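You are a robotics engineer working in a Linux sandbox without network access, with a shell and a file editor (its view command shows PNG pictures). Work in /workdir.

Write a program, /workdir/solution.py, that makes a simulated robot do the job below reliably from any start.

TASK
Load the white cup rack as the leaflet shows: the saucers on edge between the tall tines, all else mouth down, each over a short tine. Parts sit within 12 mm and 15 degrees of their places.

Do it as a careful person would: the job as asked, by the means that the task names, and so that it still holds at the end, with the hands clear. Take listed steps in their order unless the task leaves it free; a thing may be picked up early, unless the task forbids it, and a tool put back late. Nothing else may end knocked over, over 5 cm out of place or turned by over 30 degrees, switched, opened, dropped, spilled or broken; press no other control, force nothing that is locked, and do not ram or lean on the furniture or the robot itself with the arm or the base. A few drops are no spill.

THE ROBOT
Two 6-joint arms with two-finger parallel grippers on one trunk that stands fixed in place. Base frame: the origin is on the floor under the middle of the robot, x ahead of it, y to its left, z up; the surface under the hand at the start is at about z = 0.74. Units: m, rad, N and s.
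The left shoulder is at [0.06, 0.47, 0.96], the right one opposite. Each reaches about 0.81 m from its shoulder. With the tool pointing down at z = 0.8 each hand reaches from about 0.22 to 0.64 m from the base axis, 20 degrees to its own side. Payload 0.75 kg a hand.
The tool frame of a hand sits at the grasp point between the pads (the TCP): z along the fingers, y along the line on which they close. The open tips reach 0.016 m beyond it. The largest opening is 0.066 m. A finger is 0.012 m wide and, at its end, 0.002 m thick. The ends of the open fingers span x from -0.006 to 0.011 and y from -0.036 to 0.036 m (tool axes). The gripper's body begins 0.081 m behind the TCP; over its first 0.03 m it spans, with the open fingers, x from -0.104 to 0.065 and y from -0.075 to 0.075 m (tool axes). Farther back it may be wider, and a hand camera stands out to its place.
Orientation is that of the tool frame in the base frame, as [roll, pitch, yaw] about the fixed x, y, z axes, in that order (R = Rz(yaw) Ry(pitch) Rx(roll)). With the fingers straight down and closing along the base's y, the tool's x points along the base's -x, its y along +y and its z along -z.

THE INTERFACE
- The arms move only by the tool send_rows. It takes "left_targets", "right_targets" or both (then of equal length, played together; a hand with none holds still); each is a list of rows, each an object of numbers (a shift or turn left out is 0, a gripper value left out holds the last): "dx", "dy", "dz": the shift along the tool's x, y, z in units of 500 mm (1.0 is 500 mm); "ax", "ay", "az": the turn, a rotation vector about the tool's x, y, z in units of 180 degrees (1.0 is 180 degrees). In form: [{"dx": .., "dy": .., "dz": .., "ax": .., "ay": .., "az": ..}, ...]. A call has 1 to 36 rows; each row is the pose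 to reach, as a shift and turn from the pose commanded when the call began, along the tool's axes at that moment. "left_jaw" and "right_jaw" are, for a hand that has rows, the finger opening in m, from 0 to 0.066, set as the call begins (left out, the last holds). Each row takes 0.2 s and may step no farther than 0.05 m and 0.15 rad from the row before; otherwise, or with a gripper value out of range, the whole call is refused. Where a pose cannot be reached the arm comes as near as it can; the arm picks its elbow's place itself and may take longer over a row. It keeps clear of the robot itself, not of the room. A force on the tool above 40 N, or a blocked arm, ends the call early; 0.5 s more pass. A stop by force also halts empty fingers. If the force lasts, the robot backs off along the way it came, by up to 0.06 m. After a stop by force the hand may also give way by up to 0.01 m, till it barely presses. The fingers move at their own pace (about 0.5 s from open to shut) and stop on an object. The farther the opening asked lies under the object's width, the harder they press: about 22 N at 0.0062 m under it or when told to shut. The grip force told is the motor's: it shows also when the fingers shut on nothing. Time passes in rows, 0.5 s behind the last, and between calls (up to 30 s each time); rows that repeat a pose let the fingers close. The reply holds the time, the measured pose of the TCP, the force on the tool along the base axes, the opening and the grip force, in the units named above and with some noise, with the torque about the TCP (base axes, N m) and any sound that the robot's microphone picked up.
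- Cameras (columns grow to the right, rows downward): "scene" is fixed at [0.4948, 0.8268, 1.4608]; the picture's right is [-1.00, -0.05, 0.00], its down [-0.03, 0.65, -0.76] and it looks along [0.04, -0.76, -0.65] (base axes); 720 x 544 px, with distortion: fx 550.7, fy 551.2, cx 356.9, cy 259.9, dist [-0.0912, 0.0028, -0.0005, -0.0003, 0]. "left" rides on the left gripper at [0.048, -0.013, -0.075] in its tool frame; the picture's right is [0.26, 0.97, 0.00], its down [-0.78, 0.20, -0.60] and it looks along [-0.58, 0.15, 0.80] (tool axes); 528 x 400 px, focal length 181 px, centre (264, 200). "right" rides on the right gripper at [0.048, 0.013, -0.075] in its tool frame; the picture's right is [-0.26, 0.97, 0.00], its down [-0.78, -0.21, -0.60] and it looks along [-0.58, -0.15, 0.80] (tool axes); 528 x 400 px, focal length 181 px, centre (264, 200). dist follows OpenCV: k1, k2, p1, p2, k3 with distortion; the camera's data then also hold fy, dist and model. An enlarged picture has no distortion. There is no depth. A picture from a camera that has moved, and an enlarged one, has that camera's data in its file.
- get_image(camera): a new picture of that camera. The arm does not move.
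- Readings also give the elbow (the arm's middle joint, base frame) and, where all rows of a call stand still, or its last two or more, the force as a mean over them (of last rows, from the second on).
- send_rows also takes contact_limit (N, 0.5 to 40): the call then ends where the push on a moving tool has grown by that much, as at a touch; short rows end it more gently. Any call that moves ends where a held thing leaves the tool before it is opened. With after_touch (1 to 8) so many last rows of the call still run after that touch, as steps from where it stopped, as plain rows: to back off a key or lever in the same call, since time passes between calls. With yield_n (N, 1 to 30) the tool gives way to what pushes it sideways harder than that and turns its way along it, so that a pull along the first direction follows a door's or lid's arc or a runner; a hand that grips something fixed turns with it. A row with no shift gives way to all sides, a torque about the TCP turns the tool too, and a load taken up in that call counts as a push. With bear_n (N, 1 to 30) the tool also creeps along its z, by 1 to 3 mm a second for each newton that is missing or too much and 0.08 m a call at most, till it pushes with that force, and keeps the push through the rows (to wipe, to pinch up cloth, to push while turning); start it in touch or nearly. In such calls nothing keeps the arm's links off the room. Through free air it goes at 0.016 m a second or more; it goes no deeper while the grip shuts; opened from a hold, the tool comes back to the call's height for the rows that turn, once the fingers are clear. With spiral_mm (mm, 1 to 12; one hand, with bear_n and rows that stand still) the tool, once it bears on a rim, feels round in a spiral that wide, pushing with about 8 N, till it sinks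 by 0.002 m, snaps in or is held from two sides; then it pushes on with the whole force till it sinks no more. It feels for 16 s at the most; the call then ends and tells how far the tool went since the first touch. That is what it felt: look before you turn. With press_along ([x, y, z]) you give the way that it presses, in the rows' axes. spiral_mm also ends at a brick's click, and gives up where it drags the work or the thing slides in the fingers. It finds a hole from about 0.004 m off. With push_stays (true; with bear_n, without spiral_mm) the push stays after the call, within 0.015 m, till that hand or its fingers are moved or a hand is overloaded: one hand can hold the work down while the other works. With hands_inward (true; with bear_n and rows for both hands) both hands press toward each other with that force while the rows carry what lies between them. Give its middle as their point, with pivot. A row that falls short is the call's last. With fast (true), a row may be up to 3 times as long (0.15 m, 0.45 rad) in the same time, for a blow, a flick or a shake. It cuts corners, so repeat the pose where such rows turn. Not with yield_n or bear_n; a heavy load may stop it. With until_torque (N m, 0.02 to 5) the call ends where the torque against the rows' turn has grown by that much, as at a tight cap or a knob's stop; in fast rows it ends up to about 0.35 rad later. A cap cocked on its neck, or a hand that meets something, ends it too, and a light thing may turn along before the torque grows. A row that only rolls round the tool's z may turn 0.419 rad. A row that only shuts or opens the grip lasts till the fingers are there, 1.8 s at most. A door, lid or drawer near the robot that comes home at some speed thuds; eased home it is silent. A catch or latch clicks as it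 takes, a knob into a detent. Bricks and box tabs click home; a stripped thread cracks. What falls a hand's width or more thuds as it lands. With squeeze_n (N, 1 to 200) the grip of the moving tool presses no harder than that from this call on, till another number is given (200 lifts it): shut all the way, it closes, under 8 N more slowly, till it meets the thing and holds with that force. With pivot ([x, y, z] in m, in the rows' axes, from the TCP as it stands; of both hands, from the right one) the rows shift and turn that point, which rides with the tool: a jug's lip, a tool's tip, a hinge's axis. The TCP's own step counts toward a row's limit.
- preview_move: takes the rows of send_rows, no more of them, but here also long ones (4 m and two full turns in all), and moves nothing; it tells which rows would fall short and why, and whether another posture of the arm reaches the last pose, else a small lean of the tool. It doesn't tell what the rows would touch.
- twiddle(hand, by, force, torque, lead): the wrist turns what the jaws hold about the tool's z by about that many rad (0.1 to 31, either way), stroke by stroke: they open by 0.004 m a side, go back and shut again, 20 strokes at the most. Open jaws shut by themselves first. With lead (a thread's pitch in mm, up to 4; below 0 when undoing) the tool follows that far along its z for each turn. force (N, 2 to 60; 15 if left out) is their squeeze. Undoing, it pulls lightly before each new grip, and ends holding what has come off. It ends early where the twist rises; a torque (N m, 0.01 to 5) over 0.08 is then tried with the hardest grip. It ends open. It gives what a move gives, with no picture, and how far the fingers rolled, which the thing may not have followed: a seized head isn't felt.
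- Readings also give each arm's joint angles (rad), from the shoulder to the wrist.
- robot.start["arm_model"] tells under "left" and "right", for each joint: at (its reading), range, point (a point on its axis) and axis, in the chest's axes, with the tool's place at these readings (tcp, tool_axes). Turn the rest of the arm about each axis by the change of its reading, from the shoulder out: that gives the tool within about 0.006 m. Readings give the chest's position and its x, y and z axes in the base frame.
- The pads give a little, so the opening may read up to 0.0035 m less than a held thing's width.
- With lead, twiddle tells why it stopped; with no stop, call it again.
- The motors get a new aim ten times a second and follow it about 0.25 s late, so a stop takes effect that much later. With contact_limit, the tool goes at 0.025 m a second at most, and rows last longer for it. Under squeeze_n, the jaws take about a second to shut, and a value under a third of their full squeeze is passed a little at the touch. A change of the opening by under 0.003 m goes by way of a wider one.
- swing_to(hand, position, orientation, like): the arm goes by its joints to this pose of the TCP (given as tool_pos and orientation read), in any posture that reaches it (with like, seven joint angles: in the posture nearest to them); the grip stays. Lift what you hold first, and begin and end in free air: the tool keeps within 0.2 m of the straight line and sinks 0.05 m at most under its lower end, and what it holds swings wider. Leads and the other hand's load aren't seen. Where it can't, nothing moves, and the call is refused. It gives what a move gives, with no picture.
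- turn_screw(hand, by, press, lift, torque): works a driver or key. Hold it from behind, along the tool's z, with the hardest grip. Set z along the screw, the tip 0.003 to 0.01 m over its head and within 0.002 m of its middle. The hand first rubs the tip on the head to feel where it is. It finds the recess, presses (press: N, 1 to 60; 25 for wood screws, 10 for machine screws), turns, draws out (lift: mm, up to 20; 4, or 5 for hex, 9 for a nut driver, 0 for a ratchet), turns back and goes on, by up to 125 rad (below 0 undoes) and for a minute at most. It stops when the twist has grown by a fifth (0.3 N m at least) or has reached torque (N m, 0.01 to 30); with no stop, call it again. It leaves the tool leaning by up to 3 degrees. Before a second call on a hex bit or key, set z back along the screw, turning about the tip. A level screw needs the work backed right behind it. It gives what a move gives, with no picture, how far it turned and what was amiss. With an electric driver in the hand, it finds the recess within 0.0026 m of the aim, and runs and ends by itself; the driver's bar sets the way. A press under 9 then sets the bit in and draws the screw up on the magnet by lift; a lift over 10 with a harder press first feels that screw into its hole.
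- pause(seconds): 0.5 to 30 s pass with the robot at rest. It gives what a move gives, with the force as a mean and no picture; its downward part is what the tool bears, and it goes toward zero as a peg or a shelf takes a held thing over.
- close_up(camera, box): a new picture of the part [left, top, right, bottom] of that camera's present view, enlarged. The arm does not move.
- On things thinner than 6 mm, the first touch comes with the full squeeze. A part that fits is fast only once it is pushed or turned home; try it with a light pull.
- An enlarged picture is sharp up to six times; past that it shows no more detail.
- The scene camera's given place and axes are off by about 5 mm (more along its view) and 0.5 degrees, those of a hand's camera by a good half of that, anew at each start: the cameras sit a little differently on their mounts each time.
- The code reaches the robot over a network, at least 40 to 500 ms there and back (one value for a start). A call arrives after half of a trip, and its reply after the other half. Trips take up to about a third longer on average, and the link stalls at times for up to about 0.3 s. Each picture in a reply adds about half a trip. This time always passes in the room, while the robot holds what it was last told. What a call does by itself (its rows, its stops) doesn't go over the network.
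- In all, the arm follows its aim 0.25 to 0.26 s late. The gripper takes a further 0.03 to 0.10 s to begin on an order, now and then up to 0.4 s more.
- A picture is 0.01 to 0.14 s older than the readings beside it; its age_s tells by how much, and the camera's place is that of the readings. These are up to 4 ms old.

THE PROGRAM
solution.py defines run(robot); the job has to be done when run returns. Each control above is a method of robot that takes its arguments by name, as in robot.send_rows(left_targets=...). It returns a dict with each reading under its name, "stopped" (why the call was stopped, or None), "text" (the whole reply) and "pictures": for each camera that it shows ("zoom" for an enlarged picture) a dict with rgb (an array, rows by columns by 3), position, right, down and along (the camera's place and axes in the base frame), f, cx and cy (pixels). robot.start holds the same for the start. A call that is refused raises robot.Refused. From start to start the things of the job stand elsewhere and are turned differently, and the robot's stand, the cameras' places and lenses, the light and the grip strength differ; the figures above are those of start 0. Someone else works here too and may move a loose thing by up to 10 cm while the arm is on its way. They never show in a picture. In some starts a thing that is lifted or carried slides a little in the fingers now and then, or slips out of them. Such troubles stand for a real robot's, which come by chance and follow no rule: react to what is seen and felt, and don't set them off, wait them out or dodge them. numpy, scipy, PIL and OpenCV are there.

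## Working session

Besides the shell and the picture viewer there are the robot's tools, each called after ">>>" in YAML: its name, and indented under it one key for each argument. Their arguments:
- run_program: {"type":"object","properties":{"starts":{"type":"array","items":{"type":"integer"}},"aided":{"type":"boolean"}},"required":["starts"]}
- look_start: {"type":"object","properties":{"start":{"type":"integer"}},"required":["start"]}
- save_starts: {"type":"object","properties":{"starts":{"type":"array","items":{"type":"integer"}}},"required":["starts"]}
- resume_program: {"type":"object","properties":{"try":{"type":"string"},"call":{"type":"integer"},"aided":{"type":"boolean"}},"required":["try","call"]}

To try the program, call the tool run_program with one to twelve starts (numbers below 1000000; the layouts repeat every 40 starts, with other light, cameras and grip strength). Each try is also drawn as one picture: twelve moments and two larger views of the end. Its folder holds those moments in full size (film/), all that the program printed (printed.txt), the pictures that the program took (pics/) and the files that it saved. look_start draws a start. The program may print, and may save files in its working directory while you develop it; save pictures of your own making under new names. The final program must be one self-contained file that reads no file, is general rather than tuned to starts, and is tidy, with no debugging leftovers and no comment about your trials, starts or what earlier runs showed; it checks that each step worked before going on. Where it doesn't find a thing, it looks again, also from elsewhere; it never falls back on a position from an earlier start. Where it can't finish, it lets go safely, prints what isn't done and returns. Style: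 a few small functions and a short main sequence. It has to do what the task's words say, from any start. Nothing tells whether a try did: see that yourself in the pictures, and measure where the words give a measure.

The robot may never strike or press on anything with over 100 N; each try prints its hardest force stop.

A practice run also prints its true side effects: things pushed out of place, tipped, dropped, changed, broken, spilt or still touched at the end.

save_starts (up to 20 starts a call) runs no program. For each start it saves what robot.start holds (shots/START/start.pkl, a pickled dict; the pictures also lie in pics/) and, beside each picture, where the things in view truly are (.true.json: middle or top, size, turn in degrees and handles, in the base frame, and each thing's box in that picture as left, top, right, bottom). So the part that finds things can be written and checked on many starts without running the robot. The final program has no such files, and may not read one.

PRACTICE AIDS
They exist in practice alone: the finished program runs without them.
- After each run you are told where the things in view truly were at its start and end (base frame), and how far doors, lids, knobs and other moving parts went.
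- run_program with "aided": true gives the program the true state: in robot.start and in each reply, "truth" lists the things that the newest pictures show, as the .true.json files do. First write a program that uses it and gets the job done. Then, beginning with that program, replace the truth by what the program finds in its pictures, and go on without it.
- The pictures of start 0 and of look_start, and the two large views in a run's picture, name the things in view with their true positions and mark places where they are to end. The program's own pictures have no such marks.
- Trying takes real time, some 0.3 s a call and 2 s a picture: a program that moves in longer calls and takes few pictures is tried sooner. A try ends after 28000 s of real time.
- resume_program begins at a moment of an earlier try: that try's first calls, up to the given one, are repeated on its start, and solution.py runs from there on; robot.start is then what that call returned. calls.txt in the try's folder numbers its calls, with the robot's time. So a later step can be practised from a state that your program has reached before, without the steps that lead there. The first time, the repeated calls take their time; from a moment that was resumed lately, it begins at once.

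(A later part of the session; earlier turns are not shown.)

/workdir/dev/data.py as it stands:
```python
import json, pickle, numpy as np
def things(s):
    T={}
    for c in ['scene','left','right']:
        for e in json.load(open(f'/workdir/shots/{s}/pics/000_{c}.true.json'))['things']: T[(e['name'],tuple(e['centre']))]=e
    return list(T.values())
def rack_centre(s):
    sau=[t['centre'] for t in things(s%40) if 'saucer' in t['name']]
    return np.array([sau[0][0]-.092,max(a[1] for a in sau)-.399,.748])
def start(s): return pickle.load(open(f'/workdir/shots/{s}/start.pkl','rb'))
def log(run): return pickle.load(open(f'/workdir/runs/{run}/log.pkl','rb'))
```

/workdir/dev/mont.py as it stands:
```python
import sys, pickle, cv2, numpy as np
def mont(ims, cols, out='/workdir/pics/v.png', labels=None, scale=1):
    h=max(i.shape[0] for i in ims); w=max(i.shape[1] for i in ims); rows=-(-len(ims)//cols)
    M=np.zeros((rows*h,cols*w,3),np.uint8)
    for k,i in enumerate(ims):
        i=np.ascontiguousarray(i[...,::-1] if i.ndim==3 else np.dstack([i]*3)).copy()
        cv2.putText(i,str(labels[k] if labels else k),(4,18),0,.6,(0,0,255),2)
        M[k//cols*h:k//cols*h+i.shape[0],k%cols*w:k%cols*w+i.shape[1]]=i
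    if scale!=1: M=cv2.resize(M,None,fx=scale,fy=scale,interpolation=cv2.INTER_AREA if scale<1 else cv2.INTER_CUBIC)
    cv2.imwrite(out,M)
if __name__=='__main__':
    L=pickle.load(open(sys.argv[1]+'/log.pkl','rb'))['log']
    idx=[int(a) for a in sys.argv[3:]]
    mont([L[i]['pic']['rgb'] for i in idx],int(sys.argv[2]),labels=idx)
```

View /workdir/runs/026_start80/film.png

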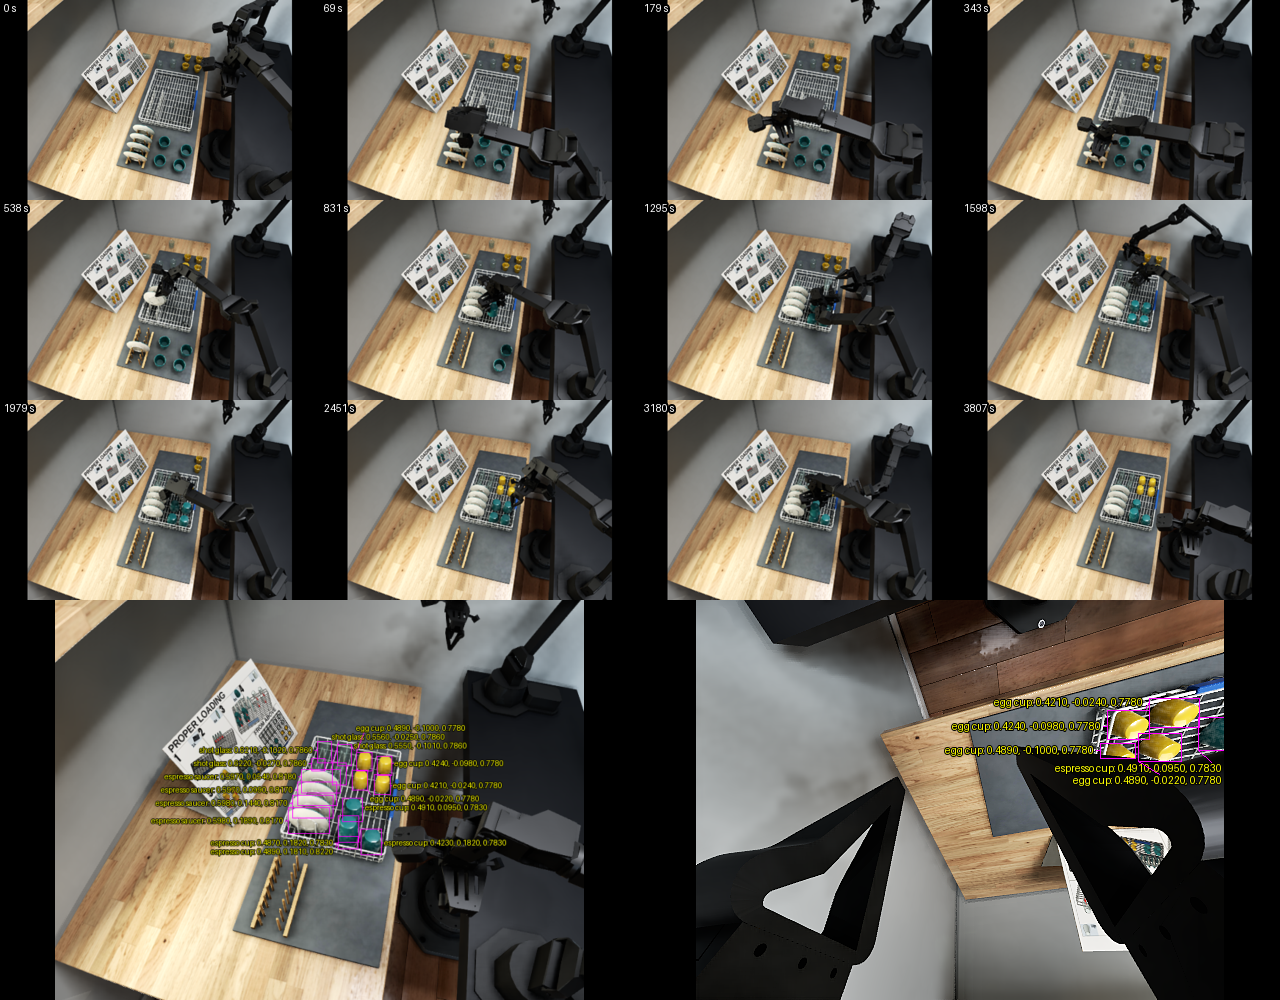

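```bash
cd /workdir && awk '/==== inspect/{c++} c>=1' runs/026_start80/out.txt | cut -c1-230 | grep -v "before closing" | head -130; grep -n "MOVED\|rack view\|TEXT" runs/026_start80/out.txt | cut -c1-160 | head -40
```

```text
 971 ==== inspect t 2552
 975   verified aucer [-7.3 -2.3  3.2  1.9 -2.1 -0. ] fit 0.25 true-est [-0.1 -7.1 -2.2] tilt true 88 est 92 yaw -3
 975   NOT THERE aucer [-7.  -6.   2.5 -1.4  6.6  0.5] fit 0.23 true-est [-0.4 -2.4 -2.5] tilt true 88 est 89 yaw -3
 979   NOT THERE aucer [-7.4 -8.2  0.9 -1.6  2.8 -0.4] fit 0.45 true-est [ 0.  -0.2 -0.9] tilt true 88 est 88 yaw -3
 979   NOT THERE aucer [-6.7 -7.6  0.7 -1.   2.1 -0.3] fit 0.35 true-est [ 0.3 -0.8 -0.7] tilt true 89 est 89 yaw -4
 983   NOT THERE aucer [-6.6 -8.   0.4 -2.  -5.3 -0.2] fit 0.42 true-est [ 0.2 -0.4 -0.4] tilt true 89 est 88 yaw -4
 983   NOT THERE aucer [-7.1 -7.1  2.5 -0.2 -4.3  0.2] fit 0.39 true-est [ 0.7 -1.4 -2.5] tilt true 90 est 90 yaw 0
 987   verified aucer [-5.6 -7.1  1.7  0.1  0.8 -0.1] fit 0.38 true-est [-0.8 -1.4 -1.7] tilt true 90 est 90 yaw 0
 991   NOT THERE o cup [-7.1 -7.   0.5 -0.7 -0.2  4.8] fit 0.48 true-est [ 1.  -1.4 -0.5] tilt true 180 est 179 yaw 172
 995   verified o cup [-7.1 -6.7  1.   0.1 -0.5 -2.3] fit 0.49 true-est [ 1.  -1.8 -1. ] tilt true 180 est 179 yaw 172
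 995   NOT THERE o cup [-8.3 -7.7  0.1 -0.3 -0.7  3.7] fit 0.48 true-est [ 0.2 -0.7 -0.1] tilt true 180 est 179 yaw 22
 999   NOT THERE o cup [-8.6 -7.7  0.4 -0.4 -0.3  6.4] fit 0.51 true-est [ 0.5 -0.7 -0.4] tilt true 180 est 180 yaw 22
 999   NOT THERE o cup [-6.7 -7.8  2.3 -2.   0.3 -1.1] fit 0.51 true-est [-0.4 -1.7 -2.3] tilt true 180 est 178 yaw -76
1003   NOT THERE o cup [-7.6 -9.2  0.3 -0.3 -0.  -6.1] fit 0.50 true-est [ 0.4 -0.3 -0.3] tilt true 180 est 180 yaw -76
1003   NOT THERE o cup [ -6.3 -10.1  -0.1  -0.1  -0.1   3. ] fit 0.43 true-est [ 0.2 -0.3  0.1] tilt true 180 est 180 yaw -72
1007   NOT THERE o cup [-6.1 -9.9 -0.4 -0.2  0.1  8.5] fit 0.47 true-est [ 0.  -0.6  0.4] tilt true 180 est 180 yaw -72
1012   NOT THERE glass [ -9.3 -10.1   0.1   0.1   0.7  -3. ] fit 0.47 true-est [ 1.2  1.2 -0.1] tilt true 180 est 179 yaw -115
1016   NOT THERE glass [ -8.4 -10.2  -2.2  -0.3   0.2   4.1] fit 0.55 true-est [0.3 1.3 2.2] tilt true 180 est 180 yaw -115
1016   NOT THERE glass [ -8.9 -10.6   0.6   0.1   1.    9.1] fit 0.53 true-est [ 0.7  0.7 -0.6] tilt true 180 est 179 yaw -155
1020   NOT THERE glass [ -8.1 -11.3  -1.4   0.3   0.1   0.7] fit 0.58 true-est [0.  1.4 1.4] tilt true 180 est 180 yaw -155
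1020   NOT THERE glass [ -7.5 -11.1   0.2   0.6   0.4 -12.5] fit 0.51 true-est [ 0.3  1.1 -0.2] tilt true 180 est 179 yaw 14
1024   NOT THERE glass [ -6.9 -11.3  -1.2  -0.1  -0.1  -3.3] fit 0.56 true-est [-0.3  1.4  1.2] tilt true 180 est 180 yaw 14
1024   NOT THERE glass [ -8.1 -10.    0.3   0.4   0.1   0.9] fit 0.54 true-est [ 0.   0.1 -0.3] tilt true 180 est 180 yaw 51
1028   NOT THERE glass [ -7.7 -10.6  -1.6  -0.5  -0.    1.5] fit 0.56 true-est [-0.4  0.7  1.6] tilt true 180 est 180 yaw 51
1032   NOT THERE g cup [-8.1 -8.2 -2.3 -0.1 -0.2 -6.6] fit 0.61 true-est [-0.   1.3  2.3] tilt true 180 est 180 yaw -10
1036   NOT THERE g cup [-7.9 -7.5 -3.2 -0.4 -0.6  2.7] fit 0.64 true-est [-0.2  0.6  3.2] tilt true 180 est 179 yaw -10
1036   NOT THERE g cup [-7.4 -9.4  0.3 -0.5 -0.2 -0.7] fit 0.66 true-est [-0.7  1.5 -0.3] tilt true 180 est 179 yaw 157
1040   NOT THERE g cup [-7.2 -8.8 -2.3 -0.2  0.1  1.8] fit 0.68 true-est [-0.9  0.9  2.3] tilt true 180 est 180 yaw 157
1040   NOT THERE g cup [-9.6 -9.7 -0.8 -1.   0.2  2. ] fit 0.66 true-est [-0.5  0.8  0.8] tilt true 180 est 179 yaw 28
1044   NOT THERE g cup [-9.8 -9.2 -1.8  0.2  0.2  0.6] fit 0.64 true-est [-0.3  0.3  1.8] tilt true 180 est 180 yaw 28
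1044   NOT THERE g cup [-6.7 -7.6 -1.  -0.7  0.1  9.9] fit 0.65 true-est [-0.4  1.7  1. ] tilt true 180 est 179 yaw 101
1048   NOT THERE g cup [ -6.5  -7.7  -0.6  -0.   -0.2 -11. ] fit 0.69 true-est [-0.5  1.8  0.6] tilt true 180 est 180 yaw 101
1051 ==== load saucer [74.3 57.5 69. ] t 2719
1055 scan aucer [67. 50. 68.] 0.36 t89; aucer [68. 94. 66.] 0.42 t88;
1055 the saucer cannot be reached
1062 scan aucer [67. 50. 68.] 0.36 t89; aucer [68. 94. 66.] 0.42 t88;
1066 scan aucer [67. 50. 68.] 0.36 t89; aucer [68. 94. 66.] 0.42 t88;
1070 scan aucer [66. 94. 70.] 0.43 t89; aucer [66. 49. 69.] 0.42 t88;
1070 the saucer cannot be reached
1077 scan aucer [66. 94. 70.] 0.43 t89; aucer [66. 49. 69.] 0.42 t88;
1081 scan aucer [66. 94. 70.] 0.43 t89; aucer [66. 49. 69.] 0.42 t88;
1085 scan aucer [67. 95. 71.] 0.38 t89; aucer [67. 50. 69.] 0.42 t88;
1085 the saucer cannot be reached
1092 scan aucer [67. 95. 71.] 0.38 t89; aucer [67. 50. 69.] 0.42 t88;
1096 scan aucer [67. 95. 71.] 0.38 t89; aucer [67. 50. 69.] 0.42 t88;
1100 scan aucer [67. 49. 69.] 0.40 t88;
1100 the saucer cannot be reached
1107 scan aucer [67. 49. 69.] 0.40 t88;
1111 scan aucer [67. 49. 69.] 0.40 t88;
1115 scan aucer [66. 49. 71.] 0.43 t87;
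1115 the saucer cannot be reached
1122 scan aucer [66. 49. 71.] 0.43 t87;
1126 scan aucer [66. 49. 71.] 0.43 t87;
1130 scan aucer [66. 49. 71.] 0.43 t87;
1130 the saucer cannot be reached
1130 ==== load saucer [ 74.3 102.5  69. ] t 2935
1130 ==== load espresso cup [-33.  141.5  35. ] t 2935
1134 scan o cup [-106.   44.   35.] 0.50 t180; o cup [-41. 134.  35.] 0.44 t179; o cup [-105.  131.   35.] 0.42 t179;
1137   refined [ 0.1  0.   0.   0.  -0.   2.6] fit 0.25 true-est [ 0.4 -0.3 -0.3] tilt true 180 est 180 yaw -76
1139   closed left w 51.6 phi 165 h -9 off 0.4 tool tilt 15 true-est [-0.8 -0.1  0.5](tool) tilt true 180 est 179 yaw -75
1140  put
1144   check left w 51.6 moved [ 0.6 -0.7 -0.4  0.5 -3.4  5.1] phi 168 h -8 off 2.3 fit 0.52 true-est [-1.1 -0.7 -0.3](tool) tilt true 180 est 177 yaw -42
1146    rack view 2 False [0. 0. 0. 0. 0. 0.]
1148    rack view 3 False [0. 0. 0. 0. 0. 0.]
1150    rack view 4 False [0. 0. 0. 0. 0. 0.]
1152    rack view 5 False [0. 0. 0. 0. 0. 0.]
1152    rack view 5 True [ -8.2 -10.1   0.    0.    0.   -0.4]
1152 the rack has been moved
1156  put
1160   check left w 51.6 moved [-0.4  2.1  4.1 -0.5  3.5 -2.5] phi 165 h -10 off 1.1 fit 0.49 true-est [-0.7 -1.7 -1.8](tool) tilt true 176 est 176 yaw -127
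1160  handover
1165   check left w 51.6 moved [ 0.6  0.  -0.9  1.3 -5.3 -2.4] phi 170 h -9 off 2.0 fit 0.57 true-est [-2.3  0.9  0.4](tool) tilt true 97 est 101 yaw -10
1165  put
1170   check left w 51.1 moved [-2.1  1.6  1.8  0.7  5.5  9.6] phi 165 h -10 off 1.6 fit 0.55 true-est [-0.2 -1.6 -2.6](tool) tilt true 174 est 174 yaw -129
1170  handover
1175   check left w 51.1 moved [-1.2  0.2  0.1  0.3  2.1  0.2] phi 163 h -11 off 2.4 fit 0.61 true-est [ 0.4 -1.1 -1. ](tool) tilt true 141 est 141 yaw -151
1179   closed right w 52.0 phi 60 h 3 off 1.8 tool tilt 81 true-est [ 1.5  0.6 -0.9](tool) tilt true 141 est 141 yaw -151
1182  handover
1186   check right w 52.0 moved [-3.3  1.9 -1.1  0.1  5.  -2.4] phi 65 h 0 off 1.9 fit 0.55 true-est [ 1.7 -0.4 -0. ](tool) tilt true 121 est 125 yaw -169
1192   closed left w 51.9 phi 180 h -10 off 0.0 tool tilt 55 true-est [ 0.4 -0.2 -1.2](tool) tilt true 120 est 124 yaw -169
1196  put
1200   check left w 51.9 moved [ 0.3  0.8  0.9  4.8  1.1 -0.5] phi 175 h -10 off 1.7 fit 0.59 true-est [ 0.3 -1.5 -1.8](tool) tilt true 174 est 175 yaw -147
1203   made way
1208     approach missed [ 2.2 -1.8  7. ] [ 1.1 -1.3  4.7 -1.7 -2.3 -0.4] force [9.5, -8.5, 23.1] q2 1.30
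1215   letting go true-est [-3.5  0.7  3.3] tilt true 176 est 177 yaw 28
1216    MOVED espresso cup [-33. 141.  74.] tilt 176 tools at [38, 652]
1219   verified o cup [ 5.1  3.8 -0.4 -5.2  5.1  5.8] fit 0.25 true-est [-8.  -3.3  0.4] tilt true 180 est 173 yaw 28
1219 ==== load espresso cup [-99.   53.5  35. ] t 3209
1223 scan o cup [-34. 144.  35.] 0.44 t179;
1223 the espresso cup is not where it was
1230 scan o cup [-34. 144.  35.] 0.24 t179;
1234 scan o cup [-34. 144.  35.] 0.24 t179;
1238 scan
1238 the espresso cup is not where it was
1245 scan
1249 scan
1253 scan
1257 scan
1261 scan
1266 scan
1270 scan
1275 scan
1279 scan
1283 scan
1288 scan
1292 scan
1292 no espresso cup is to be seen
1292 ==== load espresso cup [-99.  141.5  35. ] t 3390
1292 ==== load shot glass [ 99. -65.  38.] t 3390
1296 scan glass [ 99. -64.  36.] 0.55 t180; glass [ 35. -66.  37.] 0.56 t180;
1299   refined [-0.9 -0.3  0.   0.  -0.   2.2] fit 0.60 true-est [1.2 1.6 2.2] tilt true 180 est 180 yaw -115
1302   closed right w 35.6 phi 139 h -22 off 0.0 tool tilt 41 true-est [ 3.9  0.9 -0.7](tool) tilt true 178 est 174 yaw -116
1303  put
1307   check right w 35.1 moved [ 6.9  0.8 -3.4 -0.2  4.9  2. ] phi 144 h -19 off 0.5 fit 0.48 true-est [0.7 0.5 0.4](tool) tilt true 177 est 176 yaw -108
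1316    rack view 2 False [ -8.2 -10.1   0.    0.    0.   -0.4]
1318    rack view 3 False [ -8.2 -10.1   0.    0.    0.   -0.4]
1320    rack view 4 True [ -8.2 -10.1   0.    0.    0.   -0.4]
1320   letting go true-est [ 0.6 -0.9  0.1] tilt true 175 est 179 yaw -106
1324   verified glass [ 1.  -2.3  0.2  1.4 -0.4 12. ] fit 0.59 true-est [ 0.5  1.1 -0.2] tilt true 180 est 179 yaw -107
1324 ==== load shot glass [  99. -142.   38.] t 3511
1324 ==== load shot glass [ 33. -65.  38.] t 3511
1330 scan
1330 the shot glass is not where it was
1345 scan
1350 scan
1354 scan
1358 scan
1362 scan
1367 scan
1371 scan
11:  90    TEXT ['stopped in row 7 (left hand): the held thing left the tool; the commanded pose is now the measured one']
23: 136    rack view 2 False [0. 0. 0. 0. 0. 0.]
24: 138    rack view 3 True [0. 0. 0. 0. 0. 0.]
170: 580    rack view 2 False [0. 0. 0. 0. 0. 0.]
171: 582    rack view 3 True [0. 0. 0. 0. 0. 0.]
280: 894    MOVED espresso saucer [67.  3. 70.] tilt 88 tools at [157, 218]
281: 894    MOVED espresso saucer [ 68. 139.  69.] tilt 90 tools at [218, 324]
282: 894    MOVED espresso saucer [67. 49. 69.] tilt 88 tools at [168, 250]
283: 894    MOVED espresso saucer [68. 94. 69.] tilt 89 tools at [190, 286]
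284: 894    MOVED espresso cup [-39.  45.  35.] tilt 180 tools at [138, 194]
285: 894    MOVED espresso cup [-41. 133.  35.] tilt 180 tools at [191, 278]
286: 894    MOVED espresso cup [-106.   44.   35.] tilt 180 tools at [143, 184]
287: 894    MOVED espresso cup [-105.  131.   35.] tilt 180 tools at [194, 271]
288: 894    MOVED shot glass [  25. -152.   38.] tilt 180 tools at [205, 121]
289: 894    MOVED shot glass [ 91. -74.  38.] tilt 180 tools at [205, 198]
290: 894    MOVED shot glass [ 26. -75.  38.] tilt 180 tools at [163, 138]
291: 894    MOVED shot glass [  91. -152.   38.] tilt 180 tools at [241, 187]
292: 894    MOVED egg cup [-41. -72.  30.] tilt 180 tools at [145, 89]
293: 894    MOVED egg cup [ -41. -150.   30.] tilt 180 tools at [191, 58]
294: 894    MOVED egg cup [-106. -148.   30.] tilt 180 tools at [193, 20]
295: 894    MOVED egg cup [-109.  -74.   30.] tilt 180 tools at [151, 69]
376:1146    rack view 2 False [0. 0. 0. 0. 0. 0.]
377:1148    rack view 3 False [0. 0. 0. 0. 0. 0.]
378:1150    rack view 4 False [0. 0. 0. 0. 0. 0.]
379:1152    rack view 5 False [0. 0. 0. 0. 0. 0.]
380:1152    rack view 5 True [ -8.2 -10.1   0.    0.    0.   -0.4]
401:1216    MOVED espresso cup [-33. 141.  74.] tilt 176 tools at [38, 652]
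431:1316    rack view 2 False [ -8.2 -10.1   0.    0.    0.   -0.4]
432:1318    rack view 3 False [ -8.2 -10.1   0.    0.    0.   -0.4]
433:1320    rack view 4 True [ -8.2 -10.1   0.    0.    0.   -0.4]
```

```bash
cd /workdir && sed -n 8,16p runs/026_start80/out.txt | cut -c1-200; echo; sed -n 262,280p runs/026_start80/out.txt | cut -c1-200;  sed -n 296,322p runs/026_start80/out.txt | cut -c1-200; cat dev/lib.py | head -60
```

```text
  87   refined [ 0.  -0.  -0.2  0.  -0.   0. ] fit 0.50 true-est [ 0.8 -0.8 -0.3] tilt true 89 est 88 yaw -90
  88   before closing left true-est [-0.8 -0.8  0.3](tool) tilt true 89 est 88 yaw -90
  89   closed left w 4.3 r40 z1.8 slant 34 lean -10 tool tilt 18 true-est [-0.9 -2.9  0.2](tool) tilt true 88 est 88 yaw -100
  90    TEXT ['stopped in row 7 (left hand): the held thing left the tool; the commanded pose is now the measured one']
  90 the left arm did not finish a move: stopped in row 7 (left hand): the held thing left the tool; the commanded pose is now the measured one
 100 scan aucer [ 90. 262.  58.] 0.42 t89; aucer [ 90. 400.  60.] 0.51 t89; aucer [ 87. 309.  67.] 0.42 t91; aucer [ 91. 352.  60.] 0.51 t92;
 104 scan aucer [ 90. 351.  57.] 0.50 t95; aucer [ 90. 399.  61.] 0.44 t89; aucer [ 90. 307.  58.] 0.43 t90; aucer [ 90. 262.  61.] 0.30 t89;
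 108 scan aucer [ 90. 399.  61.] 0.44 t89; aucer [ 90. 307.  58.] 0.43 t90; aucer [ 90. 262.  61.] 0.30 t89; aucer [ 90. 351.  60.] 0.49 t93;
 111   refined [-1.5  0.4  0.1  0.   0.  -0.1] fit 0.51 true-est [ 1.5 -0.6 -1.2] tilt true 89 est 89 yaw -90

 835 scan g cup [-122. -281.   23.] 0.68 t1;
 838   refined [-1.2  0.2  0.   0.   0.  14. ] fit 0.66 true-est [-0.3  0.6 -0.8] tilt true 0 est 1 yaw -90
 839   before closing right true-est [-0.2  0.6  0.8](tool) tilt true 0 est 1 yaw -90
 840   closed right w 42.6 phi 0 h 10 off 0.2 tool tilt 1 true-est [-0.2  1.1  0.8](tool) tilt true 0 est 1 yaw -90
 841  handover
 845   check right w 42.6 moved [-2.1  1.2 -0.8  1.9 -0.3 -0.4] phi 2 h 10 off 1.6 fit 0.54 true-est [0.5 1.7 0.7](tool) tilt true 46 est 43 yaw -143
 849   before closing left true-est [ 0.5  0.3 -1. ](tool) tilt true 46 est 43 yaw -143
 850   closed left w 41.0 phi 90 h 1 off 1.6 tool tilt 47 true-est [ 0.5  0.2 -1. ](tool) tilt true 46 est 43 yaw -143
 853  handover
 857   check left w 41.0 moved [-0.5  0.   0.   1.5  1.7 -1.4] phi 92 h 0 off 0.8 fit 0.49 true-est [ 2.3 -0.3 -0.8](tool) tilt true 113 est 113 yaw -71
 864   before closing right true-est [ 0.4 -0.3 -1.2](tool) tilt true 112 est 112 yaw -70
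 865   closed right w 39.5 phi 179 h -7 off 0.6 tool tilt 68 true-est [-0.1 -1.6 -1. ](tool) tilt true 112 est 112 yaw -70
 868  put
 872   check right w 39.5 moved [-0.6 -1.1 -0.5 -1.3 -0.2  1.8] phi 179 h -5 off 1.3 fit 0.61 true-est [ 0.2  1.  -0.2](tool) tilt true 179 est 179 yaw 178
 872  put
 877   check right w 39.5 moved [-1.7  0.8 -0.4  0.6 -1.8 -4.2] phi 177 h -4 off 2.2 fit 0.72 true-est [ 0.1 -0.4  0.6](tool) tilt true 179 est 178 yaw 90
 890   letting go true-est [-1.4  0.5 -3.6] tilt true 180 est 177 yaw 102
 891 the right arm did not finish a move: out of reach
 894    MOVED espresso saucer [67.  3. 70.] tilt 88 tools at [157, 218]
 902 scan g cup [ -97. -140.   34.] 0.71 t177;
 907 scan g cup [ -97. -140.   34.] 0.71 t177;
 912 scan
 912 the egg cup is not where it was
 919 scan
 924 scan
 928 scan
 932 scan
 936 scan
 942 scan
 946 scan
 951 scan
 955 scan
 959 scan
 964 scan
 968 scan
 968 no egg cup is to be seen
 971 ==== inspect t 2552
 975   verified aucer [-7.3 -2.3  3.2  1.9 -2.1 -0. ] fit 0.25 true-est [-0.1 -7.1 -2.2] tilt true 88 est 92 yaw -3
 975   NOT THERE aucer [-7.  -6.   2.5 -1.4  6.6  0.5] fit 0.23 true-est [-0.4 -2.4 -2.5] tilt true 88 est 89 yaw -3
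 979   NOT THERE aucer [-7.4 -8.2  0.9 -1.6  2.8 -0.4] fit 0.45 true-est [ 0.  -0.2 -0.9] tilt true 88 est 88 yaw -3
 979   NOT THERE aucer [-6.7 -7.6  0.7 -1.   2.1 -0.3] fit 0.35 true-est [ 0.3 -0.8 -0.7] tilt true 89 est 89 yaw -4
 983   NOT THERE aucer [-6.6 -8.   0.4 -2.  -5.3 -0.2] fit 0.42 true-est [ 0.2 -0.4 -0.4] tilt true 89 est 88 yaw -4
 983   NOT THERE aucer [-7.1 -7.1  2.5 -0.2 -4.3  0.2] fit 0.39 true-est [ 0.7 -1.4 -2.5] tilt true 90 est 90 yaw 0
 987   verified aucer [-5.6 -7.1  1.7  0.1  0.8 -0.1] fit 0.38 true-est [-0.8 -1.4 -1.7] tilt true 90 est 90 yaw 0
 991   NOT THERE o cup [-7.1 -7.   0.5 -0.7 -0.2  4.8] fit 0.48 true-est [ 1.  -1.4 -0.5] tilt true 180 est 179 yaw 172
 995   verified o cup [-7.1 -6.7  1.   0.1 -0.5 -2.3] fit 0.49 true-est [ 1.  -1.8 -1. ] tilt true 180 est 179 yaw 172
import glob, sys, pickle, numpy as np
sys.path.insert(0,'/workdir/dev')
for f in sorted(glob.glob('/workdir/src/[1-9]*.py')): exec(compile(open(f).read(),f,'exec'))
import data
from mont import mont
np.set_printoptions(precision=4, suppress=True, linewidth=200)
def diff(A, B): return np.r_[(B[:3, 3] - A[:3, 3]) * 1000, np.degrees(turn_of(B[:3, :3] @ A[:3, :3].T))].round(1)
class Fake:
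    def __init__(s,start): s.start=start
def dots(im,px,col=(255,0,0),r=1):
    for u in px.reshape(-1,2):
        if np.abs(u).max()<5000: cv2.circle(im,tuple(np.round(u).astype(int).tolist()),r,col,-1)
    return im
def pics(run):
    """(index, picture) of a recorded run"""
    D=data.log(run); return D,[(i,list(o['pictures'].values())[0]) for i,(n,k,o) in enumerate(D['log']) if o.get('pictures')]
def arms_of(D):
    A={a.side:a for a in both_arms(Fake(D['start']))}
    for s,a in A.items(): a.offset,a.mount,a.told_mount=D['keep']['cal'][s]
    return A
def views_of(run):
    """D, arms, list of (side, tag, calibrated view)"""
    D=data.log(run); A=arms_of(D); out=[]
    for i,(side,tag) in D['keep']['tags'].items():
        v=View(list(D['log'][i][2]['pictures'].values())[0]); v.pose=A[side].camera(v); out.append((side,tag,v))
    return D,A,out
def fix_of(D):
    s=[t['centre'] for t in D['start']['truth'] if 'saucer' in t['name']]
    return D['keep']['rack']@inverse(pose(np.eye(3),[s[0][0]-.090,max(t[1] for t in s)-.399,MAT]))
KINDS_BY={'espresso saucer':SAUCER,'espresso cup':CUP,'shot glass':GLASS,'egg cup':EGG_CUP}
def draw(v,kind,P,col=(255,0,255),im=None,hid=True):
    if im is None:
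        im=v.rgb.copy()
        if hid: im[v.hidden]=im[v.hidden]//2+np.uint8([0,0,60])
    dots(im,Outline(v,kind.hull[24:] if kind is SAUCER else kind.hull,P[None],.002).pixels,col,1)
    if kind is SAUCER: dots(im,v.project(apply(P,kind.well)),(255,255,0),1)
    return im
def truths(D):
    T={}
    for o in [D['start']]+[o for n,k,o in D['log']]:
        for t in o.get('truth') or []: T.setdefault((t['name'],tuple(np.round(t['centre'],2))),t)
    return list(T.values())
def own_mask(v,arm,w=OPEN):
    T=v.pose@inverse(arm.mount); v.hide([apply(T,f) for f in gripper(w)[:3]])
def picture(run,n):
    calls=[int(l.split()[0]) for l in open('/workdir/runs/%s/calls.txt'%run) if 'get_image' in l or 'close_up' in l]
    F=sorted((f for f in glob.glob('/workdir/runs/%s/pics/*.png'%run) if '/000_' not in f),key=lambda f:int(f.split('/')[-1].split('_')[0]))
    return cv2.imread(F[calls.index(n)-len(calls)])[...,::-1].copy()
def fit_of(run,D,n,tag=None):
    e=[f for f in D['keep']['fits'] if f[0]==n and tag in (None,f[1])][-1]; views=[]
    for k,P,f,c,h in e[3]:
        v=View.__new__(View); v.rgb=picture(run,k); v.pose=v.told=P; v.focal=f; v.centre=c; v.layers={}; v.n=k
        v.hidden=np.unpackbits(h)[:v.rgb.shape[0]*v.rgb.shape[1]].reshape(v.rgb.shape[:2])>0; views.append(v)
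    return views,KINDS[e[2]],e[4]
def trace(run,a,b,side,name):
    D=data.log(run); A=arms_of(D)[side]; fix=D['keep']['fix']; rk=inverse(D['keep']['rack'])
    for n in range(a,b+1):
        nm,k,o=D['log'][n-1]
        if side+'_joint angles' in o: A.read(o)
        T=A.pose; c=[t for t in o.get('truth') or [] if name in t['name']]
```

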